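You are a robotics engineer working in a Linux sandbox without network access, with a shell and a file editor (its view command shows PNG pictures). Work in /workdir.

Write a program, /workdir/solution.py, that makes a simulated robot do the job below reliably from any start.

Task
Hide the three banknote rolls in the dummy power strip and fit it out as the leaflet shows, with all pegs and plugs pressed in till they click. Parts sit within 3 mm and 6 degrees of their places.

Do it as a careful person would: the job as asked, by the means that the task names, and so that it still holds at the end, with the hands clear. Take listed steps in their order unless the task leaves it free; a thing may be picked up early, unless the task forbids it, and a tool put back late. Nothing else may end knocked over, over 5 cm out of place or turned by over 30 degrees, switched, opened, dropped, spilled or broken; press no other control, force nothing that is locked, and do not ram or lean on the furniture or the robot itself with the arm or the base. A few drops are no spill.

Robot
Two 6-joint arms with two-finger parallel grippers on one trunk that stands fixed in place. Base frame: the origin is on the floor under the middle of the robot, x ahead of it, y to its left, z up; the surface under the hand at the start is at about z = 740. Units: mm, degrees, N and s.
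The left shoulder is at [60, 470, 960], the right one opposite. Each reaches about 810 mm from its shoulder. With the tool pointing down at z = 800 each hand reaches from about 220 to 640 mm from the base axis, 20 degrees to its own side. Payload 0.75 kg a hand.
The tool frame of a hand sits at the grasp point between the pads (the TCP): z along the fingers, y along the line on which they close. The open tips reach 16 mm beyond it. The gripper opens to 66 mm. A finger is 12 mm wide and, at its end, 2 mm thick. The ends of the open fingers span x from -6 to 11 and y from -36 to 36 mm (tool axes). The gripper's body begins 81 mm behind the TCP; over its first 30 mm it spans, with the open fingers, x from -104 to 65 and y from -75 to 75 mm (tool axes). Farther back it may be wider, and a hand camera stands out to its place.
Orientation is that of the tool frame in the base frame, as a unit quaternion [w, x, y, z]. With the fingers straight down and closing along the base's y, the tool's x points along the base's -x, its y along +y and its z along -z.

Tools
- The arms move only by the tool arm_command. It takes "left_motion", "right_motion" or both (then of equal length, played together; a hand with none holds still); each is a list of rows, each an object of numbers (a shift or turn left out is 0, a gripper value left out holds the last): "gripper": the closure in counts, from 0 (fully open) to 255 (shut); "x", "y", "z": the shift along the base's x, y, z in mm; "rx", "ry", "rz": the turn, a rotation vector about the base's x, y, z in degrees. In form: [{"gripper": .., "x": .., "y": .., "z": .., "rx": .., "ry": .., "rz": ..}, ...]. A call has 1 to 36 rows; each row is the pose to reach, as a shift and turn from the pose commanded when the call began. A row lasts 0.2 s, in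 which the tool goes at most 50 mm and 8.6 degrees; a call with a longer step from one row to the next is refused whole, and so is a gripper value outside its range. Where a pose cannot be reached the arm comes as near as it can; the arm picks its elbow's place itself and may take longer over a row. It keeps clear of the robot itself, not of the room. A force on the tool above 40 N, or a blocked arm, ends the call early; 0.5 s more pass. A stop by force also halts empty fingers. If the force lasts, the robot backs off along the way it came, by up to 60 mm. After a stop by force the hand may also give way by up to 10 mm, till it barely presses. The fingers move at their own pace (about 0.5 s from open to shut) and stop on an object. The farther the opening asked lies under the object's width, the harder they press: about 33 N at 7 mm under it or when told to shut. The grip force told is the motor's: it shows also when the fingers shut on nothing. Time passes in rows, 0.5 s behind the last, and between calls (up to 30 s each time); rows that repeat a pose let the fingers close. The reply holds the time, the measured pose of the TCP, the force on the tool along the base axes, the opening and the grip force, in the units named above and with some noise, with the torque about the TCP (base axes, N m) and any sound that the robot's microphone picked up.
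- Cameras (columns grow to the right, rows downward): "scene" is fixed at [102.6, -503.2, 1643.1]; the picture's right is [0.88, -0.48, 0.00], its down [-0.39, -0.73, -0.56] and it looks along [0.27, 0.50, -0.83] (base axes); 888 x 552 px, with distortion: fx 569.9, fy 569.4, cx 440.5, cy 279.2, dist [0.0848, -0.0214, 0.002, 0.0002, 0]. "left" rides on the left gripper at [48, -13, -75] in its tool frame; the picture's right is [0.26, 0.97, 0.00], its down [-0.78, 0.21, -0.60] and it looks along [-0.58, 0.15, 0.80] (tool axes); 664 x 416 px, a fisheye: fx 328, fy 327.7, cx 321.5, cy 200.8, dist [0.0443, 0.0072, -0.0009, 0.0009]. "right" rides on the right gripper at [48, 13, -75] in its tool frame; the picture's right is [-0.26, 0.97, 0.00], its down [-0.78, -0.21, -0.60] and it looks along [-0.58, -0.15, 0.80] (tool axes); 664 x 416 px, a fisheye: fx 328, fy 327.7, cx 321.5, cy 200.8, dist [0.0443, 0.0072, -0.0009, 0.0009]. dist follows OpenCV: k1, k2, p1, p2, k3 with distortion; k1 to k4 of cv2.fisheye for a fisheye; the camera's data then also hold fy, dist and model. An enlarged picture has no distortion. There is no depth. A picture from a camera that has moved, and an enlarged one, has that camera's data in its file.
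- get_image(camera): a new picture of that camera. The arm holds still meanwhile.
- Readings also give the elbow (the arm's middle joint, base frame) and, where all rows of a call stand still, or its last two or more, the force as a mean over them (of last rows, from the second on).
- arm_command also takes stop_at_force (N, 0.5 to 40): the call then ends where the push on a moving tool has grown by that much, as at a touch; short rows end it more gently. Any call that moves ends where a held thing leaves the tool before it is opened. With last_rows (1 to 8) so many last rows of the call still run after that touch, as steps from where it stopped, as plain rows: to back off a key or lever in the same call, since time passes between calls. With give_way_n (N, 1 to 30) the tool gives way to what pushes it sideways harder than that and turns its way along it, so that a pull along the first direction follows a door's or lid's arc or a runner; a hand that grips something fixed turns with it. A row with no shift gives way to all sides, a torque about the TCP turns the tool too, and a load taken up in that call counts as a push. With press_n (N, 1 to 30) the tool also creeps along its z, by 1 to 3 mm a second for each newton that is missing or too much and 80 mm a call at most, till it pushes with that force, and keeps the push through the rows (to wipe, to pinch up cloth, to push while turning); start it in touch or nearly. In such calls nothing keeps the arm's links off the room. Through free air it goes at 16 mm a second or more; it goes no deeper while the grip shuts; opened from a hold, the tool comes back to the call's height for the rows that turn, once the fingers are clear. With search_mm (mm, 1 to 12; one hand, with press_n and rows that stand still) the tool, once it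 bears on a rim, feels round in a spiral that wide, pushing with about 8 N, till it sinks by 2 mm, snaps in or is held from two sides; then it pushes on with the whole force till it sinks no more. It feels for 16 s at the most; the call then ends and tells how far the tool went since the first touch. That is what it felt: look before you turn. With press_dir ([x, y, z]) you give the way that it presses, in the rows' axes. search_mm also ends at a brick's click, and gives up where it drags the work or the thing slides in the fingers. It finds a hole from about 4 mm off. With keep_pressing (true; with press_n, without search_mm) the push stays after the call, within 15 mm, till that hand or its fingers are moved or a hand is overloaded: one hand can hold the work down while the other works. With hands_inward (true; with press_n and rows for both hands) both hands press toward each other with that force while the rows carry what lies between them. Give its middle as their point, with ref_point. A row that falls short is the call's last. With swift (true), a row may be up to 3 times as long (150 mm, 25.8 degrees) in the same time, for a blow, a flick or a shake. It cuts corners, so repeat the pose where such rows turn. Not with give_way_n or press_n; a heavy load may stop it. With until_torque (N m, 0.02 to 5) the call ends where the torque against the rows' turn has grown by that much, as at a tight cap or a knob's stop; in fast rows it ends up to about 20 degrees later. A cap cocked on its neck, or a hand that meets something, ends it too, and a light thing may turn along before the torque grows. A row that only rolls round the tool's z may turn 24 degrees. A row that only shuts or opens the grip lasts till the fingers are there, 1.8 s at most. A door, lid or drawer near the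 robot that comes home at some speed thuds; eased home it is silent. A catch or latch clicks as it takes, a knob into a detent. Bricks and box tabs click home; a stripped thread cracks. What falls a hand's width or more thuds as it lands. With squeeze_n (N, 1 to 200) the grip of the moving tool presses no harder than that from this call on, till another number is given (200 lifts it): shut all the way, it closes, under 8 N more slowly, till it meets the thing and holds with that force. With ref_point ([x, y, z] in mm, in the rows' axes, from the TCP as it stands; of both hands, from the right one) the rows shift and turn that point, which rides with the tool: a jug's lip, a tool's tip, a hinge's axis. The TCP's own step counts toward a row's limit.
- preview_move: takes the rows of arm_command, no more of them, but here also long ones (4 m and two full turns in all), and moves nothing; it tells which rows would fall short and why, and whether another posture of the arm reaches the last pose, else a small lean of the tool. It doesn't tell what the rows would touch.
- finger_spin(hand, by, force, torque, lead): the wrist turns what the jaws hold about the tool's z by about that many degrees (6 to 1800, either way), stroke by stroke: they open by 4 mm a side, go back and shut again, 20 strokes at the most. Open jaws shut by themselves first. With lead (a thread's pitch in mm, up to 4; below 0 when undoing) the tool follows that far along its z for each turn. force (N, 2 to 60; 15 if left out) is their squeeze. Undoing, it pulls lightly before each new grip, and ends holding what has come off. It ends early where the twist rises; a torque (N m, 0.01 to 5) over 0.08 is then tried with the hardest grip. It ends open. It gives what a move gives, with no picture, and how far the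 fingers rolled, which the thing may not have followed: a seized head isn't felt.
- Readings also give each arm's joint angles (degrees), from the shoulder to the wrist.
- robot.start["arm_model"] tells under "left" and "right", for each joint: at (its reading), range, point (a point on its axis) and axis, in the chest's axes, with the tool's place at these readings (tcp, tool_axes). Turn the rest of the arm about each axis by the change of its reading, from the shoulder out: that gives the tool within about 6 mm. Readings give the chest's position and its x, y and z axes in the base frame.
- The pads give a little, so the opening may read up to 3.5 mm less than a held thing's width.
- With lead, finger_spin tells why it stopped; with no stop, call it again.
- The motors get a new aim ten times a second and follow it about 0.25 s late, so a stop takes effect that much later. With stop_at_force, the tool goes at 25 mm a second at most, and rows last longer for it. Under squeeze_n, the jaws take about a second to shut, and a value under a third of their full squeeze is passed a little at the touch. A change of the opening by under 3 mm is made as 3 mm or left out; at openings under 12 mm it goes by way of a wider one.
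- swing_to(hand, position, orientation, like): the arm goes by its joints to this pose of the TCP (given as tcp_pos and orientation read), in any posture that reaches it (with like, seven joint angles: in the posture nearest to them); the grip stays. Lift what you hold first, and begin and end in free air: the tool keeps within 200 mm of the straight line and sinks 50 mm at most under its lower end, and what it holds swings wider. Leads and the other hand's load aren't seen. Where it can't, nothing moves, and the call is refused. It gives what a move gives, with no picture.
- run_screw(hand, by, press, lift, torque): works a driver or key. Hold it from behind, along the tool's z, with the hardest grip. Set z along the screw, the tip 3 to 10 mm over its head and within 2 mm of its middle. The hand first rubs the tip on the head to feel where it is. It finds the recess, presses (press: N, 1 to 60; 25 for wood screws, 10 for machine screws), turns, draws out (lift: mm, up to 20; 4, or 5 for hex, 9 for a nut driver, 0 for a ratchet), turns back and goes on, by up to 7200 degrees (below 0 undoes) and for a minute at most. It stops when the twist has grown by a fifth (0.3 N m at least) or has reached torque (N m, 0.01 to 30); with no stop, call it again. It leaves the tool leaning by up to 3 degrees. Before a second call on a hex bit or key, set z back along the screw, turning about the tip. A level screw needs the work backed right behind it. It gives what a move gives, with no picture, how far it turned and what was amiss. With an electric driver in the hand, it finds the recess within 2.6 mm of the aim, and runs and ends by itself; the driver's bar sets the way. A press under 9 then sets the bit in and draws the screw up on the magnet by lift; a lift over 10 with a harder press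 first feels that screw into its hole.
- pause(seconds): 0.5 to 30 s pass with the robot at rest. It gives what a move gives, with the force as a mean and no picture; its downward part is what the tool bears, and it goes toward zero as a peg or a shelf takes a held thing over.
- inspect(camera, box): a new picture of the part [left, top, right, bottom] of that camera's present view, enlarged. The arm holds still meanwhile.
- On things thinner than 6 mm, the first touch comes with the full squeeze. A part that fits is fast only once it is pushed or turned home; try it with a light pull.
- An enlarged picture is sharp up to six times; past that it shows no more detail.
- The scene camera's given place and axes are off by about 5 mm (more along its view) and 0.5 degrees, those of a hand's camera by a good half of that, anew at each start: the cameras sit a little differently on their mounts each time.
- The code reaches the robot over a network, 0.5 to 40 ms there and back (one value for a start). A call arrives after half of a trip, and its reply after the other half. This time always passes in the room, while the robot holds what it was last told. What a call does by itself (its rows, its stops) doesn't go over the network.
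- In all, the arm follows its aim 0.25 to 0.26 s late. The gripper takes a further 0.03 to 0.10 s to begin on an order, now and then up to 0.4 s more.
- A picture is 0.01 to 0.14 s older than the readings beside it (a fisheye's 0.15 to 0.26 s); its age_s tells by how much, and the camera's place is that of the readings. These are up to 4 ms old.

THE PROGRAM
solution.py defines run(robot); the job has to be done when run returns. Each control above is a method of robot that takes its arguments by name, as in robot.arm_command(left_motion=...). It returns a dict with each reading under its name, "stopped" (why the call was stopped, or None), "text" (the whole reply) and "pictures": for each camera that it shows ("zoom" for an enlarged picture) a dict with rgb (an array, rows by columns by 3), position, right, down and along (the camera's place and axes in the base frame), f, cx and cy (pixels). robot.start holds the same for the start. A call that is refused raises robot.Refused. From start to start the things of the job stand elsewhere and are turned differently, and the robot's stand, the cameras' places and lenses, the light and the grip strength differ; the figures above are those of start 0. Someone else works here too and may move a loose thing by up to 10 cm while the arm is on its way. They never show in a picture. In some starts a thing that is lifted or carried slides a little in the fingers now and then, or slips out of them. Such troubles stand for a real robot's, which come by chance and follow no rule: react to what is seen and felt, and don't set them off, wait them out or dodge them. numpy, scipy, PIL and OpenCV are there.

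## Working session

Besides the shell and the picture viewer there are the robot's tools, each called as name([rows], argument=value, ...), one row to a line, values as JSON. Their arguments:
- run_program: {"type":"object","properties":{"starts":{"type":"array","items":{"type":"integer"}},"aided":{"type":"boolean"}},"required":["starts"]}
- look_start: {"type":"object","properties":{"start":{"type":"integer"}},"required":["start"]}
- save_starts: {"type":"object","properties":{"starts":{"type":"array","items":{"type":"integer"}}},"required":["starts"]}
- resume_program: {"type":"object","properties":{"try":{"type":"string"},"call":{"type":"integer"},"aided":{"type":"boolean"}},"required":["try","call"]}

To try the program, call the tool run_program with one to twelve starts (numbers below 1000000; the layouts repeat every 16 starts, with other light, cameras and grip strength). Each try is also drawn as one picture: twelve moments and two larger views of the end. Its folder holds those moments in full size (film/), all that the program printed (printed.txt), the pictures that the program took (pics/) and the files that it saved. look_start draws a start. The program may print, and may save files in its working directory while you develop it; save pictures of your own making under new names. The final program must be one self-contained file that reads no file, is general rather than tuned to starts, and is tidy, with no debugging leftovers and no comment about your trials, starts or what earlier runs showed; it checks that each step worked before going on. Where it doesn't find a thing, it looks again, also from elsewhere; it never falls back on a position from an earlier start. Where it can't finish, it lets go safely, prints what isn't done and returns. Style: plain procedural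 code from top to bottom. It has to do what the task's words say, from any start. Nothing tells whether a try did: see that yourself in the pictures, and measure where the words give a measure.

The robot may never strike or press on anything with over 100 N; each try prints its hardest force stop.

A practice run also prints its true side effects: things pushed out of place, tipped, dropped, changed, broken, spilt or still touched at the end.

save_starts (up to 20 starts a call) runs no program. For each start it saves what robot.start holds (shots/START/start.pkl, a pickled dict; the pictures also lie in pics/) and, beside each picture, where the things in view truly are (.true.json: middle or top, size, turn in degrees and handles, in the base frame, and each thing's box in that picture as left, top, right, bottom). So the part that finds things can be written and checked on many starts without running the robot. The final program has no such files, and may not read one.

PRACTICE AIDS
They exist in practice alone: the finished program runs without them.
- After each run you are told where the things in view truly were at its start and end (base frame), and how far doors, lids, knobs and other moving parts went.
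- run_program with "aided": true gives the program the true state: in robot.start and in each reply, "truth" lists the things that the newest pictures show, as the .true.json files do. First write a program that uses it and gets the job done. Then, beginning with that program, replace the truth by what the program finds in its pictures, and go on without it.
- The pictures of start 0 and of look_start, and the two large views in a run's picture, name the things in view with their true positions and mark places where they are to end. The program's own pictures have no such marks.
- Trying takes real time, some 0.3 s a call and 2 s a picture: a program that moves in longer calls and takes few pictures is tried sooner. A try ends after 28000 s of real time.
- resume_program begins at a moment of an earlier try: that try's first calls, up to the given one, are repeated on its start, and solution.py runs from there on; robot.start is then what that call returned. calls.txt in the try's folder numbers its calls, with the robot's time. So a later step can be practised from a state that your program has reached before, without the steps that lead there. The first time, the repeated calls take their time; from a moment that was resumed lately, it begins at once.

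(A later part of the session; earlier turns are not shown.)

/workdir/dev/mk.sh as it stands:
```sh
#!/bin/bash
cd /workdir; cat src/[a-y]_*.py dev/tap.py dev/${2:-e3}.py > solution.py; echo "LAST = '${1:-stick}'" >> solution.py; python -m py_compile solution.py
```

```bash
cd /workdir && cat src/i_plan.py src/k_job.py; cat dev/tap.py dev/e7.py dev/e6.py
```

```text
# ---------------------------------------------------------------- choosing grasps
# A grasp is the tool's pose in the part's frame. Where no one grasp serves both to take a part and to seat it,
# the part is put down on the way, turned or within the other hand's reach, and taken anew.

ROOMS = (0, 2, 4, 8)
ROOM_COSTS = np.array([1.6, 0.7, 0.25, 0, np.inf])
RELAY_COST = 1.5


def grasps_of(part, skews=((0, 0),)):
    """The grasps (by kind and by the part's look-alike turns), their widths and their costs.

    A skew turns the jaws off the faces, about the tool's x and z.
    """
    if skews not in part:
        found = []
        for (height, line, width, bite), angle in itertools.product(part['sites'], range(0, 360, 5 if len(skews) == 1 else 10)):
            sideways = unit(np.cross(line, EX if line[2] else EZ))
            grasp = frame(np.c_[sideways, line, np.cross(sideways, line)], height * EZ) @ turn(EY, angle) @ shift(0, 0, bite)
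            points = apply(grasp @ shift(-PINCH), gripper_points(width + 3))
            points = points[length(points - part['middle']) < part['radius']]
            if not np.any(np.all(part['shape']['planes'] @ np.c_[points, np.ones(len(points))].T < 0, 1)):
                for about_x, about_z in skews:
                    skew = np.radians(np.hypot(about_x, about_z))
                    found.append((part['twins'] @ grasp @ turn(EX, about_x) @ turn(EZ, about_z) @ shift(-PINCH),
                                  round(width + (width * 0.4 + 6) * skew),
                                  abs(height - part['middle'][2]) / 60 + abs(line[2]) + 6 * skew - bite / 10))
        part[skews] = [np.array(column) for column in zip(*found)]
    return part[skews]


def room_maps(*but):
    heights = height_map(*but)
    return [widened(heights, room) for room in ROOMS]


def tool_costs(hand, tools, widths, maps, rough=False, drop=0.0, slack=0):
    """For tool poses and the widths held: their costs, the room round the fingers and the height needed above them.

    With a drop, the tool may stay that much higher.
    """
    costs, grades, lifts = np.full(tools.shape[:-2], np.inf), np.full(tools.shape[:-2], -1), np.zeros(tools.shape[:-2])
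    upright = (tools[..., 2, 2] < -0.35) & (np.abs(tools[..., 2, 1]) < 0.6 + slack / 60)
    costs[upright] = strain(hand, tools[upright], slack) + 1.2 * (1 + tools[upright][:, 2, 2]) + 3 * tools[upright][:, 2, 1] ** 2
    for width in np.unique(widths):
        points, chosen = gripper_points(width + 4, rough), np.isfinite(costs) & (widths == width)
        for grade, heights in enumerate(maps):
            lift = np.zeros(costs.shape)
            lift[chosen] = np.maximum(0, 1.2 - slack / 4 - headroom(heights, tools[chosen], points))
            chosen &= lift <= drop
            better = chosen & (ROOM_COSTS[grade] + 0.2 * lift < ROOM_COSTS[grades] + 0.2 * lifts)
            grades[better], lifts[better] = grade, lift[better]
    return costs + ROOM_COSTS[grades] + 0.2 * lifts, np.take(ROOMS, grades), lifts


def seat_pose(part):
    """Where the part belongs, going by the true pose of the part under it once that is seated."""
    under = PARTS.get(part['under'])
    return part['seat'] if under is None else (under['pose'] if under['seated'] else seat_pose(under)) @ part['seat']


def seat_costs(part, hand, grasps, widths, maps, slack=0):
    tools = seat_pose(part) @ grasps
    costs, rooms, lifts = tool_costs(hand, tools, widths, maps, drop=part['drop'], slack=slack)
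    sight = unit(tools[..., :3, :3] @ (ARM[hand]['camera'][:3, 3] - PINCH))
    tip_hidden = np.maximum(0, sight[..., 2] - 0.9) * part['name'].endswith('peg')
    return costs + 0.8 * (1 - sight[..., 2]) + 15 * tip_hidden, rooms, lifts


def relay_poses(part, heights):
    """Poses in which the part can be put down on the way; a roll is laid in a pocket of the deck."""
    if part['name'].startswith('roll'):
        return np.array([PARTS['deck']['pose'] @ shift(0, y, 16) @ turn(EZ, yaw) @ part['rests'][0]
                         for y in range(-135, 136, 54) for yaw in range(0, 360, 180)])
    points = grid(np.arange(-200, 60, 10), np.arange(-380, 381, 10), [0])
    free = cv2.distanceTransform((heights == 0).astype(np.uint8), cv2.DIST_L2, 5)[map_cells(points)] * CELL
    costs = length(points[:, :2] - ROBOT['stand'][:2, 3] - (380, 0)) - 3 * np.minimum(free, 55)
    costs[free < part['radius'] + 4] = np.inf
    spots = []
    while len(spots) < 6 and np.isfinite(costs.min()):
        spots.append(points[np.argmin(costs)])
        costs[length(points - spots[-1]) < 75] = np.inf
    rests = [rest for rest in part['rests'] if min(abs(rest[2, 2]), 1 - abs(rest[2, 2])) < 0.15]
    return np.array([shift(spot) @ turn(EZ, yaw) @ rest for spot in spots for rest in rests for yaw in range(0, 360, 30)]).reshape(-1, 4, 4)


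def relay_plan(part, maps):
    """The relay poses, the cost of going on from each, and each hand's cost of going on with each kind of grasp."""
    grasps, widths, own = grasps_of(part)
    to_seat = {hand: seat_costs(part, hand, grasps, widths[:, None], maps)[0].min(1) for hand in HANDS}
    relays = relay_poses(part, maps[0]).astype(np.float32)
    there = {hand: np.concatenate([tool_costs(hand, some[:, None, None] @ grasps.astype(np.float32), widths[:, None], maps[2:3], True)[0].min(-1)
                                   for some in np.array_split(relays, 6)]) - ROOM_COSTS[0] for hand in HANDS}
    holding = to_seat
    for _ in range(3):
        onward = RELAY_COST + np.min([there[hand] + own + holding[hand] for hand in HANDS], (0, 2))
        holding = {hand: np.minimum(to_seat[hand], np.min(there[hand] + onward[:, None], 0, initial=np.inf)) for hand in HANDS}
    return relays, onward, holding


def choose_grasp(part):
    """The grasp (by hand), the width and the finger room with which to take the part; None if there is no way."""
    maps = room_maps(part)
    holding = relay_plan(part, maps)[2]
    skews = tuple((x, z) for x in (0, 14, -14) for z in (0, 13, -13, 25, -25) if abs(x) + abs(z) < 30)
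    for (grasps, widths, own), slack in ((grasps_of(part), 0), (grasps_of(part), 4), (grasps_of(part, skews), 4)):
        to_take = [tool_costs(hand, part['pose'] @ grasps, widths[:, None], maps, slack=slack) for hand in HANDS]
        totals = np.array([costs + (own + (np.minimum(holding[hand], 50) if len(own) == len(holding[hand]) else 0))[:, None]
                           for hand, (costs, _, _) in zip(HANDS, to_take)])
        totals += part['setbacks'] * RANDOM.uniform(0, 0.4, totals.shape)
        k, kind, twin = np.unravel_index(np.argmin(totals), totals.shape)
        if totals.min() < 50:
            return {'grasps': {HANDS[k]: grasps[kind, twin]}, 'width': widths[kind], 'room': to_take[k][1][kind, twin],
                    'skew': len(own) != len(holding['left']), 'cost': totals.min()}
    return None


def choose_ends(part):
    """The grasps with which both hands carry a long part, near its ends; None if there is no way."""
    maps, grasps, height = room_maps(part), {}, part['points'][:, 2].max() - 3.5
    for hand in HANDS:
        side = SIDE[hand]
        tries = np.array([shift(0, side * y, height) @ turn(EX, side * lean) @ turn(EZ, yaw) @ DOWNWARD @ shift(-PINCH)
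                          for y in (108, 135) for lean in range(0, -51, -5) for yaw in (90, -90)])
        costs = seat_costs(part, hand, tries, np.array(58.0), maps)[0] + tool_costs(hand, part['pose'] @ tries, np.array(58.0), maps, slack=4)[0]
        costs += 0.02 * np.maximum(0, 190 - side * (tries @ (0, 0, -120, 1))[:, 1])
        if costs.min() == np.inf:
            return None
        grasps[hand] = tries[np.argmin(costs)]
    return {'grasps': grasps, 'width': 58, 'room': 8, 'skew': False, 'cost': 0}


def choose_place(part, due):
    """Where to put the held part: its pose, whether that is its seat, the finger room and the height to let go from."""
    if not part['sites']:
        return {'seat': True, 'twin': frame(), 'room': 8, 'lift': 0, 'cost': 0}
    hand, maps = holders(part)[0], room_maps()
    grasps, width = part['twins'] @ inverse(ARM[hand]['grip']), np.array(ARM[hand]['width'] + 1)
    relays, onward, _ = relay_plan(part, maps)
    seat = seat_costs(part, hand, grasps, width, maps, 4)
    relay = tool_costs(hand, relays[:, None] @ grasps, width, maps, drop=6, slack=4)
    costs, rooms, lifts = (np.vstack([a, b]) for a, b in zip(seat, relay))
    costs[0] += 0 if due else np.inf
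    costs[1:] += np.minimum(onward, 50)[:, None] + 0.5 * relay[2]
    k, twin = np.unravel_index(np.argmin(costs), costs.shape)
    if costs.min() == np.inf:
        raise Setback('there is no place to put it')
    return {'pose': relays[k - 1], 'seat': k == 0, 'twin': part['twins'][twin], 'room': rooms[k, twin], 'lift': lifts[k, twin], 'cost': costs.min()}


def cost_after(part, earlier):
    """The cost of taking and seating the part once the earlier parts are in their seats."""
    if part['pose'] is None:
        return 0
    poses = [other['pose'] for other in earlier]
    for other in earlier:
        other['pose'] = other['pose'] if other['seated'] else seat_pose(other)
    plan = choose_grasp(part)
    for other, pose in zip(earlier, poses):
        other['pose'] = pose
    return 100 if plan is None else plan['cost']


def best_order(row):
    """The order in which the parts of a row of seats are least in each other's way."""
    costs, totals = {}, {}
    for order in itertools.permutations(range(len(row))):
        keys = [(k, tuple(j for j in (k - 1, k + 1) if j in order[:n])) for n, k in enumerate(order)]
        for k, beside in set(keys) - set(costs):
            costs[k, beside] = cost_after(row[k], [row[j] for j in beside])
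        totals[order] = sum(costs[key] for key in keys)
    return [row[k] for k in min(totals, key=totals.get)]


# ---------------------------------------------------------------- the job


def off_seat(part):
    """The step from the part's seat to its pose, in the nearest of its look-alike turns."""
    twins = list(part['twins']) + [turn(EX, 180) @ twin for twin in part['twins'] if part['name'].startswith('roll')]
    return min((step_between(seat_pose(part), part['pose'] @ twin) for twin in twins), key=lambda step: length(step[3:]))


def in_mouth(part):
    """Whether the part stands in its seat, if not yet all the way down."""
    off = off_seat(part)
    return length(off[:2]) < 3.5 and off[2] < part['depth'] - 2 and length(off[3:]) < 12


def judge_seat(part):
    """Mark the part as seated if it is seen down in its seat and has been pressed home where it needs that."""
    off = off_seat(part)
    say('   off seat', off, part['pressed'])
    home = part['clicked'] and off[2] < 4 or part['pressed'] >= 3 and off[2] < 1.5
    if in_mouth(part) and (home if part['clicks'] else off[2] < 2.2 and length(off[3:5]) < 4):
        part['pose'] = part['last'] = nudged(seat_pose(part), np.clip(off, -0.6, 0.6) * (1, 1, 0, 0, 0, 1) * bool(part['sites']))
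        part.update(seated=True, doubt=spread(0.5, 0.5, 0.2, 0.2, 0.2, 0.8 if part['sites'] else 0.15))


def back_off(part):
    """After a setback, take stock of what the hands hold and lift them clear."""
    hands = holders(part)
    call('arm_command', **{hand + '_motion': [{}] * 4 for hand in HANDS})
    if any(ARM[hand]['width'] < 2.5 for hand in hands):
        part['pose'] = tool_pose(hands[0]) @ ARM[hands[0]]['grip']
        for hand in hands:
            ARM[hand]['load'] = None
        set_width(hands, 66)
        lose(part)
    low = [hand for hand in HANDS if tool_pose(hand)[2, 3] < 150]
    if low:
        straight({hand: drawn_back(tool_pose(hand), 30) for hand in low}, pace=0.5)


def advance(part, due):
    """One round of work on the part: find it, then take it and put it down or press it home. Returns whether that is all."""
    if not holders(part):
        if not locate(part):
            raise Setback('it is not to be seen')
        if due:
            judge_seat(part)
        if part['seated']:
            return True
        if part['clicks'] and due and in_mouth(part) and part['pressed'] < 5:
            watch(part, [press_home(part)])
            judge_seat(part)
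            return part['seated']
        plan = choose_grasp(part) if part['sites'] else choose_ends(part)
        if plan is None:
            raise Setback('there is no way to take it')
        say('   plan', plan['cost'], plan['room'], plan['width'], [(h, (part['pose'] @ g)[:3, 2]) for h, g in plan['grasps'].items()], part['pose'][:3, 3])
        take(part, plan)
    hands = holders(part)
    if put(part, due):
        if part['clicks'] and not part['clicked']:
            hands = [press_home(part)]
        watch(part, hands)
        judge_seat(part)
    return part['seated'] or not due


def work_on(part, due=True, rounds=10):
    """Bring the part to its seat, or only to a better place if it is not due yet. Returns whether that worked."""
    trouble = None
    for _ in range(rounds):
        say(part['name'], _, ROBOT['clock'])
        try:
            if trouble:
                back_off(part)
            trouble = None
            if advance(part, due):
                return True
        except Setback as setback:
            say('   SETBACK', setback)
            print('%s: %s' % (part['name'], setback))
            trouble = setback
            part['setbacks'] += 1
    return False


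def begin(robot):
    """Learn the arms and their cameras, and find the board. Returns whether it is found."""
    ROBOT.update(api=robot, clicks=0)
    PARTS.update(new_parts())
    learn_arms(robot.start)
    find_board(robot.start['pictures']['scene'])
    for hand in HANDS:
        first = new_view(robot.start['pictures'][hand])
        follow({hand: [HOME]})
        calibrate_camera(hand, [first, hand_view(hand)])
    if not any(find_board(call('get_image', camera='scene')['pictures']['scene']) for _ in range(3)):
        return False
    for hand in HANDS:
        look_from(*viewpoint(hand, np.array([-30, SIDE[hand] * 110, 15.0]), 150)[1:])
    return True


import pickle, copy, glob, os
OUT = open('log.txt', 'w')
CALLS = [0]


class Counted:
    def __init__(self, robot):
        self.robot, self.start, self.Refused = robot, robot.start, robot.Refused

    def __getattr__(self, name):
        def call(**kw):
            CALLS[0] += 1
            reply = getattr(self.robot, name)(**kw)
            if name != 'get_image':
                extra = [l for l in reply['text'].split('\n') if any(w in l.lower() for w in ('sound', 'click', 'thud', 'short', 'heard', 'press', 'search', 'gave', 'sank'))]
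                if extra or reply['stopped']: say('      #%d' % CALLS[0], name, reply['stopped'], extra)
            elif 'truth' in reply:
                TRUTH[:] = [reply['truth']]
            return reply
        return call


TRUTH = []


def say(*a):
    with np.printoptions(suppress=True, precision=2, linewidth=250):
        print(*[str(round(float(x), 2) if isinstance(x, (float, np.floating)) else x).replace('array', '').replace('\n', '') for x in a], file=OUT, flush=True)


def packed(view):
    d = {k: v for k, v in view.items() if k not in ('rgb', 'distances', 'screens', 'gains', 'shown')}
    d['png'] = cv2.imencode('.png', view['rgb'].astype(np.uint8))[1]
    return d


def state():
    arms = {h: {k: (v['name'] if k == 'load' and v is not None else copy.deepcopy(v)) for k, v in ARM[h].items()} for h in HANDS}
    parts = {n: {k: copy.deepcopy(p.get(k)) for k in ('pose', 'doubt', 'seated', 'last', 'setbacks', 'pressed', 'clicked')} for n, p in PARTS.items()}
    return dict(arms=arms, parts=parts, robot={k: copy.deepcopy(ROBOT[k]) for k in ROBOT if k not in ('api', 'heights')}, call=CALLS[0])


def snapshot(tag, view=None, **more):
    with open('trace.pkl', 'ab') as f:
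        pickle.dump(dict(state(), tag=tag, view=None if view is None else packed(view), truth=TRUTH[0] if TRUTH else None, **more), f)


def checkpoint(tag):
    reply = ROBOT['api'].pause(seconds=0.5); take_readings(reply)
    say('=== #%d' % CALLS[0], tag, 'clock', ROBOT['clock'], 'cpu', time.process_time())
    key = '_'.join('%d' % round(x / 2) for h in HANDS for x in reply[h + '_tcp_pos'])
    os.makedirs('states', exist_ok=True)
    pickle.dump(dict(state(), where=np.r_[reply['left_tcp_pos'], reply['right_tcp_pos']]), open('states/%d.pkl' % CALLS[0], 'wb'))


def restore(robot):
    S = robot.start; where = np.r_[S['left_tcp_pos'], S['right_tcp_pos']]
    k = os.getcwd().split('start')[-1].split('_')[0]
    found = [pickle.load(open(f, 'rb')) for f in glob.glob('/workdir/runs/*_start%s*/states/*.pkl' % k)]
    st = min(found, key=lambda s: length(s['where'] - where) + abs(s['robot']['clock'] - S['clock']))
    say('restored', st['call'], length(st['where'] - where), st['robot']['clock'] - S['clock'])
    PARTS.update(new_parts()); ROBOT.update(dict(clicks=0), **st['robot'], api=robot); CALLS[0] = st['call']
    for n, p in st['parts'].items(): PARTS[n].update({k: v for k, v in p.items() if v is not None or k != 'clicked'})
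    for h, a in st['arms'].items(): ARM[h] = dict(a, load=PARTS.get(a['load']))


_look_from = look_from
NOW = ['']


def look_from(hand, pose):
    view = _look_from(hand, pose)
    snapshot('at', view, hand=hand, name='at ' + NOW[0])
    return view


def run(robot):
    robot = Counted(robot)
    begin(robot)
    NOW[0] = 'survey'
    survey()
    say('missing', [n for n in PARTS if PARTS[n]['pose'] is None], time.process_time())
    snapshot('survey')
    checkpoint('end')


def run(robot):
    robot = Counted(robot)
    restore(robot)
    for p in PARTS.values():
        if p['seated']:
            p['pose'] = seat_pose(p); p['doubt'] = spread(0.5, 0.5, 0.2, 0.2, 0.2, 0.8 if p['sites'] else 0.15)
    raw = robot.robot
    class Loud:
        Refused = raw.Refused
        def __getattr__(self, name):
            def f(**kw):
                r = getattr(raw, name)(**kw)
                if 'press_n' in kw: say('TEXT', {k: v for k, v in kw.items() if 'motion' not in k}, ' | '.join(l for l in r['text'].split('\n') if not any(w in l for w in ('orientation', 'joint ang', 'elbow', 'chest', 'grasp_f'))), list(r.keys()) if CALLS[0] % 50 == 0 else '')
                return r
            return f
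    robot.robot = Loud()
    pass
    PARTS['stick']['pose'] = PARTS['stick']['homes'][0]; PARTS['stick']['doubt'] = FLAT
    for name in LAST.split(','):
        checkpoint(name)
        say('RESULT', name, work_on(PARTS[name], rounds=6))
    checkpoint('end')
```

```bash
cd /workdir && cat src/j_handle.py; cat dev/sv.py dev/par.sh dev/ed.py dev/sh.py dev/lib.py
```

```text
# ---------------------------------------------------------------- taking a part
# Long parts are carried by both hands. Each hand keeps its own estimate (grip) of the part's pose in it.

STEADY = spread(0.1, 0.05, 0.1, 0.1, 0.2, 0.1)
SLID = spread(2.5, 0.5, 2.5, 2, 7, 2)


def drawn_back(tool, gap):
    """The tool's pose lifted by the gap, square to the line on which the fingers close."""
    return shift(gap * unit(EZ - tool[2, 1] * tool[:3, 1])) @ tool


def opening_for(width, room):
    return np.clip(width + max(4, room + 2), 13, 66)


def approach(goals, width=None):
    """Take the hands to their goals through free air."""
    if len(goals) == 1:
        clear_for(*next(iter(goals.items())))
    follow({hand: route(hand, goal) for hand, goal in goals.items()}, width)


def watch(part, hands):
    """Sharpen the pose of a lying part with each hand's camera, and make sure that it is still there."""
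    for hand in hands:
        view = look(hand, part)
        observe(part, view)
        _, seen, quality = rating(part, part['pose'], [view], screens_for(part))
        snapshot('watch', view, hand=hand, name=part['name'])
        say('   there', part['name'], seen, quality)
        if seen > 0.25 and quality < 0.4:
            lose(part)
            raise Setback('it is not where it was')


def take(part, plan):
    """Go down round the part, shut the fingers on it and lift it."""
    grasps, opening = plan['grasps'], opening_for(plan['width'], plan['room'])
    spots = dict.fromkeys(grasps, PINCH)
    clear = 9 + apply(part['pose'], part['points'])[:, 2].max() - min(apply(part['pose'] @ grasp, PINCH)[2] for grasp in grasps.values())

    def goals(gap):
        return {hand: drawn_back(part['pose'] @ grasp, gap) for hand, grasp in grasps.items()}

    approach(goals(clear + 25), opening)
    watch(part, grasps)
    straight(goals(clear))
    settle(goals(clear), spots, 0.8, 3)
    watch(part, grasps)
    settle(goals(clear), spots, 0.6, 3)
    straight(goals(3), pace=0.4)
    miss = settle(goals(0), spots, 0.6)
    say('   miss', miss, [step_between(tool_pose(h), g) for h, g in goals(0).items()])
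    if miss > 2:
        raise Setback('the fingers did not get round it')
    grips = {hand: inverse(tool_pose(hand)) @ part['pose'] for hand in grasps}
    set_width(grasps, 0, squeeze_n=12 if part['name'].startswith('roll') else 200)
    say('   widths', [ARM[hand]['width'] for hand in grasps], plan['width'])
    if any(abs(ARM[hand]['width'] + 1 - plan['width']) > 3 + 0.08 * plan['width'] for hand in grasps):
        set_width(grasps, opening)
        raise Setback('the fingers did not shut on it as planned')
    for hand, grasp in grasps.items():
        error = step_between(frame(), shift(-PINCH) @ grips[hand] @ grasp @ shift(PINCH))
        ARM[hand].update({'load': part, 'grip': motion(PINCH, error * (1, 0, 1, 0.5, 1, 0.3)) @ inverse(grasp),
                          'grip doubt': spread(0.8, 0.4, 0.8, 2, 2.5, 2) * (1 + 10 * plan['skew'])})
    part.update(seated=False, pressed=0, clicked=False)
    straight({hand: shift(0, 0, max(25, part['depth'] + 10)) @ tool_pose(hand) for hand in grasps}, pace=0.5)
    look_at_load(part)


def fit_grip(view, grip, doubt):
    """Fit the held part, from this grip and doubt (in tool axes). Returns its merit, quality, grip and doubt."""
    part, tool = ARM[view['camera']]['load'], tool_pose(view['camera'])
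    axes, pivot, screens = np.kron(np.eye(2), tool[:3, :3]), apply(tool, PINCH), screens_for(part)
    covariance = axes @ doubt @ axes.T
    step, information, _, _ = fit([view], [(part['shape'], tool @ grip)], screens, pivot, covariance)
    pose = motion(pivot, step) @ tool @ grip
    worth, _, quality = rating(part, pose, [view], screens)
    return worth, quality, inverse(tool) @ pose, axes.T @ narrowed(covariance, tempered(information, 0.2, 0.3)) @ axes


def slid_grips(view):
    """The grips to which the held part has most likely slid between the pads."""
    arm, tool = ARM[view['camera']], tool_pose(view['camera'])
    part, pinch = arm['load'], apply(tool, PINCH)
    screens, view = screens_before(view, pinch, part['radius'] + 30, screens_for(part))
    grips = [motion(PINCH, np.r_[x, 0, z, 0, angle, 0]) @ arm['grip']
             for x, z, angle in grid(range(-20, 21, 5), range(-5, 21, 5), range(-30, 31, 15) if part['sites'] else [0])]
    merits = [merit(*agreement(view, [(part['shape'], tool @ grip)], screens, 2 * pixels_per_mm(view, pinch)))[0] for grip in grips]
    return [grips[k] for k in np.argsort(merits)[-5:]]


def look_at_load(part, under=None):
    """Look with each hand that holds the part, for its pose in the hand and for the part under its seat.

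    Returns how far (mm) its pose in the hands has changed.
    """
    changes = []
    for hand in holders(part):
        arm, before = ARM[hand], tool_pose(hand)
        say('   width', arm['width'])
        if arm['width'] < 2:
            raise Setback('it slipped out of the fingers')
        view = look(hand, under)
        best = steady = fit_grip(view, arm['grip'], arm['grip doubt'] + STEADY)
        if steady[1] < 0.8:
            slid = max((fit_grip(view, grip, SLID) for grip in [arm['grip']] + slid_grips(view)), key=lambda found: found[0])
            best = slid if slid[0] > steady[0] and slid[1] > steady[1] + 0.08 else steady
        changes.append(length(apply(best[2], part['points']) - apply(arm['grip'], part['points'])).max())
        say('   grip', hand, steady[1], best[1], step_between(shift(-PINCH) @ arm['grip'], shift(-PINCH) @ best[2]), 'innov', step_between(before, tool_pose(hand)))
        arm['grip'], arm['grip doubt'] = best[2:]
        place_view(hand, view)
        if under is not None:
            observe(under, view)
        snapshot('load', view, hand=hand, name=part['name'])
    return max(changes)


def relax(hands):
    """Take back what the aims lead by beyond the joints' friction, so that the hands stop pushing."""
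    aims = {hand: ARM[hand]['aim'] - lead(hand) + 0.8 * idle_lead(hand) for hand in hands}
    command({hand: [forward(hand, aim) for aim in np.linspace(ARM[hand]['aim'], aims[hand], 5)[[1, 2, 3, 4, 4]]] for hand in hands})


def let_go(part, room):
    """Open the hands that hold the part and draw them back."""
    hands = holders(part)
    part['pose'] = part['last'] = tool_pose(hands[0]) @ ARM[hands[0]]['grip']
    part['doubt'] = spread(1.5, 3)
    relax(hands)
    for hand in hands:
        ARM[hand]['load'] = None
    set_width(hands, opening_for(ARM[hands[0]]['width'] + 1, room))
    straight({hand: drawn_back(tool_pose(hand), 35) for hand in hands}, pace=0.4)


# ---------------------------------------------------------------- putting it in its place
# The hands steer the lowest point of the part, as that is what has to find its way in.


def place_goals(part, place, gap, aside=(0, 0)):
    pose = shift(aside, gap) @ (seat_pose(part) if place['seat'] else place['pose']) @ place['twin']
    return {hand: pose @ inverse(ARM[hand]['grip']) for hand in holders(part)}


def lead_spots(part, place):
    """For each hand, the point that it steers, in the tool's frame."""
    spots = {}
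    for hand in holders(part):
        grip = ARM[hand]['grip']
        if not part['sites']:
            point = apply(inverse(grip), PINCH) * EY
        elif place['seat'] and part['under']:
            point = part['points'][:, 2].min() * EZ
        else:
            point = part['middle']
        spots[hand] = apply(grip, point)
    return spots


def height_over(part, place):
    say('     over', misses(place_goals(part, place, 0), lead_spots(part, place)))
    return misses(place_goals(part, place, 0), lead_spots(part, place))[:, 2].max()


def check_load(part, place):
    if look_at_load(part, PARTS.get(part['under']) if place['seat'] else None) > 5:
        raise Setback('it slid in the fingers')


def hover(part, place, depth):
    """Carry the held part to just above its place."""
    goals = place_goals(part, place, depth + 30)
    if len(goals) == 1:
        approach(goals)
    else:
        rise = max(0, 80 - part['pose'][2, 3])
        straight({hand: shift(0, 0, rise) @ tool_pose(hand) for hand in goals}, pace=0.6)
        straight(place_goals(part, place, 80 - seat_pose(part)[2, 3]), pace=0.6)
    check_load(part, place)
    straight(place_goals(part, place, depth + 12), pace=0.5)
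    settle(place_goals(part, place, depth + 12), lead_spots(part, place), 0.6, 3)
    check_load(part, place)
    settle(place_goals(part, place, depth + 4), lead_spots(part, place), 0.5, 3)


def enter(part, place):
    """Feel the part into the mouth of its seat, looking again and trying a little aside when it lands on the rim."""
    depth = part['depth']
    for attempt in range(9):
        if attempt % 3 < 2:
            check_load(part, place)
        aside = RANDOM.normal(size=2) * 0.15 * min(attempt, 4)
        miss = settle(place_goals(part, place, depth + 1.2, aside), lead_spots(part, place), 0.25, 6)
        say('   settle', attempt, miss, aside)
        for gap in depth - np.array([0.5, 2.5, 4.5, 5.5]):
            nudge(place_goals(part, place, gap, aside), lead_spots(part, place), False)
            if height_over(part, place) < depth - 2.8:
                return
    raise Setback('it does not go into its seat')


def sink(part, place):
    """Lower the part until it is down, or as far as the fingers have room."""
    floor = place['lift']
    for gap in np.r_[np.arange(height_over(part, place) - 6, floor, -6), floor - 1, floor - 1]:
        nudge(place_goals(part, place, gap), lead_spots(part, place), False)
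        height_over(part, place)


def push(hand, forces):
    """Push straight down, giving way sideways, with one force after another until something clicks; then lift off.

    Returns whether it clicked.
    """
    clicks = ROBOT['clicks']
    for force in forces:
        stopped = command({hand: [forward(hand, ARM[hand]['aim'])] * 18}, press_n=force, press_dir=[0, 0, -1], give_way_n=1)
        say('   push', force, stopped and stopped[:60], 'read', ARM[hand]['wrench'] * [1, 1, 1, .001, .001, .001], apply(tool_pose(hand), PINCH), ROBOT['clicks'] - clicks)
        if stopped or ROBOT['clicks'] > clicks:
            break
    before, height = ARM[hand]['joints'], tool_pose(hand)[2, 3]
    for _ in range(8):
        command({hand: [shift(0, 0, 25) @ forward(hand, ARM[hand]['aim'])] * 3})
        if tool_pose(hand)[2, 3] > height + 20:
            break
    learn_lead(hand, before, 1)
    for side in HANDS:
        add_doubt(side, PLACE, 1, 0.1)
    return ROBOT['clicks'] > clicks


def stand_in_seat(part, height):
    """Take the part to stand in its seat at about this height."""
    part['pose'] = part['last'] = shift(0, 0, max(0, height)) @ seat_pose(part)
    part['doubt'] = spread(0.6, 0.6, 2.5, 1, 1, 1) if part['clicks'] else spread(1.5, 3 if part['sites'] else 0.7)


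def put(part, due):
    """Put the held part in its seat if it is due and the grip allows that, else down on the way.

    Returns whether it went to its seat.
    """
    place, clicks = choose_place(part, due), ROBOT['clicks']
    say('   place', place['seat'], place['room'], place['lift'], place['cost'])
    hover(part, place, part['depth'] if place['seat'] else 0)
    if place['seat'] and not part['name'].startswith('roll'):
        enter(part, place)
    else:
        check_load(part, place)
        settle(place_goals(part, place, max(place['lift'], part['depth'] * place['seat']) + 1.5), lead_spots(part, place), 0.5, 4)
    sink(part, place)
    height = height_over(part, place)
    let_go(part, place['room'])
    if place['seat']:
        part['clicked'] = ROBOT['clicks'] > clicks
        stand_in_seat(part, height * part['clicks'])
    return place['seat']


def press_home(part):
    """Press on the part's top with the fingertips. Returns the hand that did it."""
    top, maps = part['points'][:, 2].max() * EZ, room_maps(part)
    width = 14.0 if part['under'].endswith('socket') else 0.0
    tilts, yaws = grid(range(-55, 56, 5), range(0, 360, 15)).T
    tips = np.c_[PINCH[0] - np.clip(tilts, -5, 5), 0 * tilts, 16 + 0 * tilts]
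    tools = np.array([turn(EZ, yaw) @ turn(EY, tilt) @ DOWNWARD @ shift(-tip) for tilt, yaw, tip in zip(tilts, yaws, tips)])
    costs = np.array([tool_costs(hand, shift(apply(seat_pose(part), top)) @ tools, np.array(width), maps)[0] for hand in HANDS])
    k, best = np.unravel_index(np.argmin(costs + np.abs(tilts) / 40), costs.shape)
    if costs[k, best] == np.inf:
        raise Setback('no hand can press on it')
    hand, spots = HANDS[k], {HANDS[k]: tips[best]}
    say('   thumb', hand, tilts[best], yaws[best], costs[k, best])

    def goals(gap):
        return {hand: shift(apply(part['pose'], top) + gap * EZ) @ tools[best]}

    approach(goals(30), 45)
    watch(part, [hand])
    say('   stands', off_seat(part))
    straight(goals(10), width=width, pace=0.5)
    for gap in (5, 2):
        settle(goals(gap), spots, 0.7, 3)
    nudge(goals(-1), spots, False)
    say('   touch', misses(goals(0), spots))
    clicked = push(hand, (10, 18, 25, 30))
    part['pressed'] += 1
    part['clicked'] |= clicked
    stand_in_seat(part, 0 if clicked else 3)
    straight(goals(35), width=50, pace=0.5)
    return hand
from lib import *
import lib
lib.snapshot=lambda *a,**k:None
LOG=[]
lib.say=lambda *a:LOG.append(a)
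NAME={'switch':'switch insert','left peg':'locking peg','right peg':'locking peg','charger':'phone charger','adaptor':'mains adaptor','repeller':'mosquito repeller','stick':'usb lamp','night light':'night light','deck':'socket deck','frame':'face frame',**{c+' socket':c+' socket insert' for c in('red','yellow','green','blue')},**{'roll %d'%k:'blue banknote roll' for k in (1,2,3)}}
ORIGIN={0:(478,0),12:(478,0),2:(478,100),9:(578,100),13:(528,0),**{k:(578,0) for k in (3,4,10,14)},**{k:(528,50) for k in (1,5,6,7,8,11,15)}}
def things(r):
    T=r['truth']; return [] if T is None else T['things'] if isinstance(T,dict) else T
def runof(k): return sorted(glob.glob('/workdir/runs/02[23]_start%d'%k))[-1].split('/')[-1]
def truths(R,k):
    out={}
    for r in R:
        for t in things(r):
            c=np.array(t['centre'])-(*ORIGIN[k%16],748); L=out.setdefault(t['name'],[])
            if all(length(c-x[0])>8 for x in L): L.append((c,t['tilt'],t['yaw']))
    return out
def err(part,pose,TT):
    pts=part['points']; c=apply(pose,(pts.max(0)+pts.min(0))/2)
    if NAME[part['name']] not in TT: return 0,0,0
    t=min(TT[NAME[part['name']]],key=lambda x:length(x[0]-c)); tilt=np.degrees(np.arccos(np.clip(pose[2,2],-1,1)))
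    return length(t[0]-c), (0 if 'roll' in part['name'] else abs(tilt-t[1])), t[0]
def fresh():
    PARTS.clear(); PARTS.update(new_parts()); BOARD_TINT.clear()
def recorded(R,tag):
    V=[]
    for r in R:
        if r.get('name','').startswith(tag):
            V.append(full(r))
    for p in PARTS.values(): p.update(pose=None,last=None,seated=False)
    return V
if __name__=='__main__':
  for k in map(int,sys.argv[1].split(',')):
    R=trace(runof(k)); fresh(); V=recorded(R,os.environ.get('TAG','at ')); TT=truths(R,k); t=time.time()
    for v in V: v['shown']=shows(v,TABLE_TOP+10*EZ)
    L=list(PARTS.values()); assign([p for p in L if not p['sites']],V,.6); assign(L,V,.5)
    o=[]
    for n,p in PARTS.items():
        if p['pose'] is None: o.append('%s MISSING at %s'%(n,[x[0] for x in TT.get(NAME[n],[])])); continue
        e=err(p,p['pose'],TT)
        if e[0]>5 or e[1]>10: o.append('%s e%.0f/%.0f at %s true %s'%(n,e[0],e[1],p['pose'][:3,3].round(),e[2]))
    o+=['%s q%.2f s%.1f'%a[1:4] for a in LOG if a[2]<.7]; LOG.clear()
    print(k,len(V),'%.0fs'%(time.time()-t),'; '.join(o).replace('array',''),flush=True)
    if len(sys.argv)>2: mont([draw(v,[body(p) for p in placed_parts()],[BOARD],gamma=.75) for v in V],'v.png',3,.67)
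#!/bin/bash
export OMP_NUM_THREADS=1 OPENBLAS_NUM_THREADS=1; cd /workdir/dev
python $1 0,1,2,3,4,5,6,7 $2 > a.txt 2>&1 & python $1 8,9,10,11,12,13,14,15 $2 > b.txt 2>&1; wait; cat a.txt b.txt | tail -60 | cut -c1-${W:-400}
def sub(f,a,b,n=1):
    f='/workdir/'+f; s=open(f).read(); assert a in s,(f,a); open(f,'w').write(s.replace(a,b) if n==0 else s.replace(a,b,n))
def cut(f,a,b,new):
    f='/workdir/'+f; s=open(f).read(); i=s.index(a); j=s.index(b,i) if b else len(s); open(f,'w').write(s[:i]+new+s[j:])
from lib import *
# sh.py run name [tags] [indices] [scale]
R=[r for r in trace(sys.argv[1]) if r['view'] is not None and sys.argv[2] in r.get('name',r['tag'])]
print([(i,r['call'],r['tag'],r['view']['camera'][0]) for i,r in enumerate(R)])
idx=eval(sys.argv[3]); sc=float(sys.argv[4]) if len(sys.argv)>4 else 1; box=eval(sys.argv[5]) if len(sys.argv)>5 else None
ims=[overlay(R[i],sc,box) for i in idx]
mont(ims,'v.png',max(1,1340//ims[0].shape[1]),1)
import pickle,sys,glob,json,time,os
sys.path.insert(0,'/workdir/dev')
for _f in sorted(glob.glob('/workdir/src/[a-y]_*.py')):
    exec(compile(open(_f).read(),_f,'exec'))
np.set_printoptions(suppress=True,precision=2,linewidth=200)
def load(run):
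    return pickle.load(open(f'/workdir/runs/{run}/log.pkl','rb'))
def draw(view,bodies,others=[],scale=1,box=None,gamma=1):
    im=(255*(view['rgb'][...,::-1]/255)**gamma).astype(np.uint8); o=np.zeros(2)
    if box is not None:
        box=[max(0,int(b)) for b in box]; im=im[box[1]:box[3],box[0]:box[2]]; o=np.array(box[:2])
    im=cv2.resize(im,None,fx=scale,fy=scale,interpolation=cv2.INTER_CUBIC)
    if bodies:
      e=visible_edges(view,bodies,others)
      for u,ol in zip((project(view,e[:,:3])-o+.5)*scale-.5,e[:,7]):
        cv2.circle(im,(int(u[0]*16),int(u[1]*16)),14,(255,0,255) if ol else (0,255,255),-1,cv2.LINE_AA,4)
    return im
def crop(view,bodies,point,mm,size=360,others=[],gamma=1):
    u=project(view,np.array(point,float)); r=max(8,int(mm*pixels_per_mm(view,np.array(point,float)))); H,W=view['rgb'].shape[:2]
    u=np.clip(u,0,[W-1,H-1])
    return draw(view,bodies,others,size/(2*r),[u[0]-r,u[1]-r,u[0]+r,u[1]+r],gamma)
def shot(s):
    S=pickle.load(open(f'/workdir/shots/{s}/start.pkl','rb')); T=json.load(open(glob.glob(f'/workdir/shots/{s}/pics/*scene.true.json')[0]))['things']
    return S,T
from mont import mont
def trace(run):
    out=[]
    with open(glob.glob(f'/workdir/runs/{run}/trace.pkl')[0],'rb') as f:
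        while True:
            try: out.append(pickle.load(f))
            except EOFError: return out
def unpack(r):
    for h in HANDS: ARM[h]=dict(r['arms'][h],load=None)
    ROBOT.update(r['robot']); ROBOT.pop('heights',None)
    v=dict(r['view']); v['rgb']=cv2.imdecode(v.pop('png'),1).astype(np.float32); v['screens']=robot_bodies(r.get('hand') or 'scene')
    return v
def full(r):
    """Restore the whole state of a snapshot and return its view."""
    if not PARTS: PARTS.update(new_parts())
    for n,p in r['parts'].items(): PARTS[n].update(p)
    for h in HANDS: ARM[h]=dict(r['arms'][h],load=PARTS.get(r['arms'][h]['load']))
    ROBOT.update(r['robot']); ROBOT.pop('heights',None)
    if r['view'] is None: return None
    v=dict(r['view']); v['rgb']=cv2.imdecode(v.pop('png'),1).astype(np.float32); v['screens']=robot_bodies(v['camera'])
    return v
def overlay(r,scale=1,box=None,gamma=.75):
    v=full(r); im=draw(v,screens_for(),[],scale,box,gamma)
    cv2.putText(im,'#%d %s %s %s'%(r['call'],r['tag'],r.get('name',''),v['camera']),(4,14),0,.5,(0,255,0),1); return im
```

```bash
cd /workdir && dev/mk.sh x e7 && ls runs | tail -5 && nproc
```

```text
023_start13
023_start14
023_start15
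023_start8
023_start9
2
```

run_program(starts=[0,1,2,3], aided=true)

```text
start 0: the program ran to its end; ended at 124 s after 44 calls; force stops 0; side effects: none; picture: runs/024_start0/film.png
truly, at the start (base frame, mm): blue banknote roll middle [518.0, 245.0, 759.0], turned 0.0 degrees; blue banknote roll middle [458.0, 245.0, 759.0], turned 0.0 degrees; blue banknote roll middle [398.0, 245.0, 759.0], turned 0.0 degrees; socket deck middle [385.0, 0.0, 756.0], turned -90.0 degrees; switch insert middle [332.0, 285.0, 762.0], turned -100.0 degrees; red socket insert middle [368.0, 360.0, 760.0], turned -90.0 degrees; yellow socket insert middle [577.0, 360.0, 757.0], turned 19.0 degrees; green socket insert middle [264.0, 324.0, 760.0], turned -80.0 degrees; blue socket insert middle [254.0, 258.0, 760.0], turned -16.0 degrees; face frame middle [293.0, 0.0, 754.0], turned -90.0 degrees; locking peg middle [397.0, -194.0, 757.0], turned 100.0 degrees; locking peg middle [373.0, -303.0, 757.0], turned -20.0 degrees; phone charger middle [538.0, -296.0, 761.0], turned -141.0 degrees; mains adaptor middle [251.0, -323.0, 764.0], turned 87.0 degrees; night light middle [508.0, -240.0, 779.0], turned -90.0 degrees; mosquito repeller middle [449.0, -316.0, 768.0], turned -116.0 degrees
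truly, at the end (base frame, mm): blue banknote roll middle [518.0, 245.0, 759.0], turned 0.0 degrees; blue banknote roll middle [458.0, 245.0, 759.0], turned 0.0 degrees; blue banknote roll middle [398.0, 245.0, 759.0], turned 0.0 degrees; socket deck middle [385.0, 0.0, 756.0], turned -90.0 degrees; switch insert middle [332.0, 285.0, 762.0], turned -100.0 degrees; red socket insert middle [368.0, 360.0, 760.0], turned -90.0 degrees; yellow socket insert middle [577.0, 360.0, 757.0], turned 19.0 degrees; green socket insert middle [264.0, 324.0, 760.0], turned -80.0 degrees; blue socket insert middle [254.0, 258.0, 760.0], turned -16.0 degrees; face frame middle [293.0, 0.0, 754.0], turned -90.0 degrees; phone charger middle [538.0, -296.0, 761.0], turned -141.0 degrees; mains adaptor middle [251.0, -323.0, 764.0], turned 87.0 degrees; night light middle [508.0, -240.0, 779.0], turned -90.0 degrees; mosquito repeller middle [449.0, -316.0, 768.0], turned -116.0 degrees; power strip leaflet middle [721.0, -33.0, 873.0], turned -97.0 degrees; dummy power strip middle [478.0, 0.0, 763.0], turned -90.0 degrees

start 1: the program ran to its end; ended at 109 s after 40 calls; force stops 0; side effects: none; picture: runs/024_start1/film.png
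truly, at the start (base frame, mm): blue banknote roll middle [568.0, 295.0, 759.0], turned 0.0 degrees; blue banknote roll middle [508.0, 295.0, 759.0], turned 0.0 degrees; blue banknote roll middle [448.0, 295.0, 759.0], turned 0.0 degrees; socket deck middle [435.0, 50.0, 756.0], turned -90.0 degrees; switch insert middle [379.0, 258.0, 762.0], turned -140.0 degrees; red socket insert middle [430.0, 447.0, 760.0], turned 122.0 degrees; yellow socket insert middle [526.0, 404.0, 760.0], turned 122.0 degrees; green socket insert middle [324.0, 381.0, 760.0], turned -32.0 degrees; blue socket insert middle [395.0, 375.0, 760.0], turned 81.0 degrees; face frame middle [343.0, 50.0, 754.0], turned -90.0 degrees; locking peg middle [345.0, -233.0, 757.0], turned 116.0 degrees; locking peg middle [412.0, -331.0, 757.0], turned -136.0 degrees; phone charger middle [664.0, -281.0, 753.0], turned -97.0 degrees; mains adaptor middle [506.0, -205.0, 764.0], turned -35.0 degrees; night light middle [589.0, -151.0, 768.0], turned -11.0 degrees; mosquito repeller middle [491.0, -341.0, 768.0], turned -82.0 degrees
truly, at the end (base frame, mm): blue banknote roll middle [568.0, 295.0, 759.0], turned 0.0 degrees; blue banknote roll middle [508.0, 295.0, 759.0], turned 0.0 degrees; blue banknote roll middle [448.0, 295.0, 759.0], turned 0.0 degrees; socket deck middle [435.0, 50.0, 756.0], turned -90.0 degrees; switch insert middle [379.0, 258.0, 762.0], turned -140.0 degrees; red socket insert middle [430.0, 447.0, 760.0], turned 122.0 degrees; yellow socket insert middle [526.0, 404.0, 760.0], turned 122.0 degrees; green socket insert middle [324.0, 381.0, 760.0], turned -32.0 degrees; blue socket insert middle [395.0, 375.0, 760.0], turned 81.0 degrees; face frame middle [343.0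, 50.0, 754.0], turned -90.0 degrees; locking peg middle [345.0, -233.0, 757.0], turned 116.0 degrees; locking peg middle [412.0, -331.0, 757.0], turned -136.0 degrees; phone charger middle [664.0, -281.0, 753.0], turned -97.0 degrees; mains adaptor middle [506.0, -205.0, 764.0], turned -35.0 degrees; night light middle [589.0, -151.0, 768.0], turned -11.0 degrees; mosquito repeller middle [491.0, -341.0, 768.0], turned -82.0 degrees

start 2: the program ran to its end; ended at 126 s after 46 calls; force stops 0; side effects: none; picture: runs/024_start2/film.png
truly, at the start (base frame, mm): blue banknote roll middle [518.0, 345.0, 759.0], turned 0.0 degrees; blue banknote roll middle [458.0, 345.0, 759.0], turned 0.0 degrees; blue banknote roll middle [398.0, 345.0, 759.0], turned 0.0 degrees; socket deck middle [385.0, 100.0, 756.0], turned -90.0 degrees; switch insert middle [287.0, 316.0, 762.0], turned -23.0 degrees; red socket insert middle [356.0, 505.0, 760.0], turned -85.0 degrees; yellow socket insert middle [547.0, 433.0, 760.0], turned 1.0 degrees; green socket insert middle [299.0, 423.0, 760.0], turned 151.0 degrees; blue socket insert middle [483.0, 496.0, 760.0], turned 155.0 degrees; face frame middle [293.0, 100.0, 754.0], turned -90.0 degrees; locking peg middle [320.0, -100.0, 757.0], turned -136.0 degrees; locking peg middle [276.0, -208.0, 757.0], turned -75.0 degrees; phone charger middle [492.0, -264.0, 761.0], turned 36.0 degrees; mains adaptor middle [357.0, -204.0, 764.0], turned 177.0 degrees; night light middle [463.0, -154.0, 768.0], turned -125.0 degrees; mosquito repeller middle [367.0, -312.0, 768.0], turned -87.0 degrees
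truly, at the end (base frame, mm): blue banknote roll middle [518.0, 345.0, 759.0], turned 0.0 degrees; blue banknote roll middle [458.0, 345.0, 759.0], turned 0.0 degrees; blue banknote roll middle [398.0, 345.0, 759.0], turned 0.0 degrees; socket deck middle [385.0, 100.0, 756.0], turned -90.0 degrees; yellow socket insert middle [547.0, 433.0, 760.0], turned 1.0 degrees; blue socket insert middle [483.0, 496.0, 760.0], turned 155.0 degrees; face frame middle [293.0, 100.0, 754.0], turned -90.0 degrees; locking peg middle [320.0, -100.0, 757.0], turned -136.0 degrees; locking peg middle [276.0, -208.0, 757.0], turned -75.0 degrees; phone charger middle [492.0, -264.0, 761.0], turned 36.0 degrees; mains adaptor middle [357.0, -204.0, 764.0], turned 177.0 degrees; night light middle [463.0, -154.0, 768.0], turned -125.0 degrees; mosquito repeller middle [367.0, -312.0, 768.0], turned -87.0 degrees; usb lamp middle [308.0, -265.0, 778.0], turned -90.0 degrees; power strip leaflet middle [694.0, 109.0, 873.0], turned -95.0 degrees; dummy power strip middle [478.0, 100.0, 763.0], turned -90.0 degrees

start 3: the program ran to its end; ended at 135 s after 50 calls; force stops 0; side effects: none; picture: runs/024_start3/film.png
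truly, at the start (base frame, mm): blue banknote roll middle [618.0, 245.0, 759.0], turned 0.0 degrees; blue banknote roll middle [558.0, 245.0, 759.0], turned 0.0 degrees; blue banknote roll middle [498.0, 245.0, 759.0], turned 0.0 degrees; socket deck middle [485.0, 0.0, 756.0], turned -90.0 degrees; switch insert middle [442.0, 240.0, 762.0], turned 44.0 degrees; red socket insert middle [464.0, 329.0, 760.0], turned 75.0 degrees; yellow socket insert middle [674.0, 339.0, 758.0], turned -169.0 degrees; green socket insert middle [355.0, 341.0, 760.0], turned 156.0 degrees; blue socket insert middle [543.0, 360.0, 760.0], turned -90.0 degrees; face frame middle [393.0, 0.0, 754.0], turned -90.0 degrees; locking peg middle [335.0, -306.0, 757.0], turned 110.0 degrees; locking peg middle [644.0, -393.0, 757.0], turned 62.0 degrees; phone charger middle [635.0, -291.0, 761.0], turned 63.0 degrees; mains adaptor middle [476.0, -370.0, 764.0], turned 140.0 degrees; night light middle [575.0, -199.0, 768.0], turned 64.0 degrees; mosquito repeller middle [548.0, -340.0, 768.0], turned -93.0 degrees
truly, at the end (base frame, mm): blue banknote roll middle [618.0, 245.0, 759.0], turned 0.0 degrees; blue banknote roll middle [558.0, 245.0, 759.0], turned 0.0 degrees; blue banknote roll middle [498.0, 245.0, 759.0], turned 0.0 degrees; socket deck middle [485.0, 0.0, 756.0], turned -90.0 degrees; switch insert middle [442.0, 240.0, 762.0], turned 44.0 degrees; red socket insert middle [464.0, 329.0, 760.0], turned 75.0 degrees; yellow socket insert middle [674.0, 339.0, 758.0], turned -169.0 degrees; green socket insert middle [355.0, 341.0, 760.0], turned 156.0 degrees; blue socket insert middle [543.0, 360.0, 760.0], turned -90.0 degrees; face frame middle [393.0, 0.0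, 754.0], turned -90.0 degrees; locking peg middle [335.0, -306.0, 757.0], turned 110.0 degrees; locking peg middle [644.0, -393.0, 757.0], turned 62.0 degrees; phone charger middle [635.0, -291.0, 761.0], turned 63.0 degrees; mains adaptor middle [476.0, -370.0, 764.0], turned 140.0 degrees; night light middle [575.0, -199.0, 768.0], turned 64.0 degrees; mosquito repeller middle [548.0, -340.0, 768.0], turned -93.0 degrees
```

```bash
cd /workdir && for k in 0 1 2 3; do echo == $k; cut -c1-110 runs/024_start$k/log.txt; done
```

```text
== 0
   found deck 0.97 0.89 [-93.16   0.13  -0.46]
   found frame 0.84 0.82 [-185.32    0.28   -0.21]
   found blue socket 0.88 1.0 [-224.66  257.74    0.39]
   found switch 0.88 1.0 [-145.96  285.07    0.1 ]
   found yellow socket 0.88 1.0 [ 98.14 359.72  -3.68]
   found roll 2 0.87 1.0 [ 39.94 245.04  11.15]
   found night light 0.86 0.98 [  30.02 -240.01   20.38]
   found repeller 0.85 1.0 [ -31.73 -321.42   19.97]
   found stick 0.84 0.94 [-170.19 -365.03   13.17]
   found roll 1 0.84 0.98 [-79.83 244.72  11.27]
   found red socket 0.82 0.97 [-109.76  359.8     0.84]
   found roll 3 0.81 0.98 [-20.01 245.22  11.18]
   found charger 0.78 0.98 [  67.18 -305.02   12.99]
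   found green socket 0.77 0.98 [-214.29  323.79    0.3 ]
   found left peg 0.76 1.0 [ -69.31 -192.26    9.  ]
   found right peg 0.73 0.99 [-108.79 -314.63    8.85]
   found adaptor 0.68 1.0 [-241.64 -321.87   16.16]
missing [] 31.75
=== #44 end clock 124.3 cpu 31.76
== 1
   found deck 1.01 0.95 [-93.02   0.32  -0.13]
   found frame 0.93 0.86 [-185.13    0.36    0.01]
   found switch 0.91 0.97 [-149.02  208.46    0.13]
   found green socket 0.91 1.0 [-204.07  331.55    0.25]
   found adaptor 0.89 0.99 [ -13.26 -243.16   16.11]
   found red socket 0.88 0.92 [-98.18 397.55   0.05]
   found stick 0.88 0.92 [-169.94 -365.07   13.22]
   found blue socket 0.88 0.95 [-133.19  325.54    0.36]
   found yellow socket 0.87 1.0 [ -1.98 354.4    0.33]
   found roll 3 0.87 0.98 [-80.05 245.36  10.99]
   found roll 2 0.86 1.0 [ 40.39 245.25  10.71]
   found roll 1 0.85 1.0 [-19.95 245.31  10.76]
   found charger 0.83 1.0 [ 146.66 -332.28    4.88]
   found night light 0.79 0.99 [  58.34 -212.13   20.64]
   found repeller 0.79 1.0 [ -37.51 -396.31   19.63]
   found right peg 0.77 1.0 [-108.18 -389.09    9.14]
   found left peg 0.68 0.98 [-172.44 -277.77    8.82]
missing [] 30.57
=== #40 end clock 109.2 cpu 30.58
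== 2
   found deck 0.97 0.67 [-92.99   0.18  -0.39]
   found frame 0.89 0.99 [-185.09    0.13   -0.04]
   found charger 0.9 1.0 [   7.42 -354.59   12.92]
   found green socket 0.89 1.0 [-178.87  323.35    0.4 ]
   found stick 0.88 0.85 [-169.74 -365.22   13.01]
   found adaptor 0.86 1.0 [-121.31 -318.51   16.02]
   found yellow socket 0.84 1.0 [ 69.05 333.32   0.3 ]
   found switch 0.84 1.0 [-190.91  216.64    0.07]
   found roll 2 0.83 0.99 [-19.55 245.25  10.7 ]
   found blue socket 0.83 1.0 [  5.15 396.31   0.28]
   found roll 3 0.83 1.0 [-80.12 245.42  11.17]
   found roll 1 0.82 1.0 [ 40.52 245.19  10.61]
   found red socket 0.79 1.0 [-121.99  405.52    0.15]
   found night light 0.77 0.99 [  -9.04 -244.43   20.89]
   found left peg 0.76 1.0 [-150.75 -191.32    8.78]
   found right peg 0.75 0.99 [-205.04 -296.72    8.93]
   found repeller 0.73 1.0 [-116.7  -412.96   19.91]
missing [] 35.22
=== #46 end clock 125.7 cpu 35.23
== 3
   found frame 0.98 0.86 [-185.25    0.21    0.06]
   found deck 0.93 0.95 [-92.97   0.18  -0.34]
   found charger 0.91 0.98 [  47.49 -285.73   12.43]
   found green socket 0.89 1.0 [-223.3   341.4     0.28]
   found roll 3 0.86 1.0 [ 40.15 245.55  11.1 ]
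   found adaptor 0.86 1.0 [-111.09 -381.5    16.1 ]
   found roll 2 0.86 0.98 [-19.83 245.8   11.15]
   found roll 1 0.82 1.0 [-79.9  245.97  11.14]
   found blue socket 0.82 1.0 [-34.39 360.22   0.93]
   found stick 0.82 0.92 [-169.81 -365.11   13.12]
   found left peg 0.8 1.0 [-231.33 -301.76    9.07]
   found red socket 0.8 1.0 [-114.21  329.23    0.34]
   found night light 0.79 0.99 [   7.03 -203.52   20.12]
   found repeller 0.78 1.0 [ -32.09 -345.16   19.45]
   found right peg 0.75 0.99 [  56.02 -387.17    9.  ]
   found yellow socket 0.73 0.97 [ 96.06 338.95  15.5 ]
   found switch 0.77 0.98 [-135.76  240.28   -0.35]
missing [] 43.11
=== #50 end clock 134.9 cpu 43.11
```

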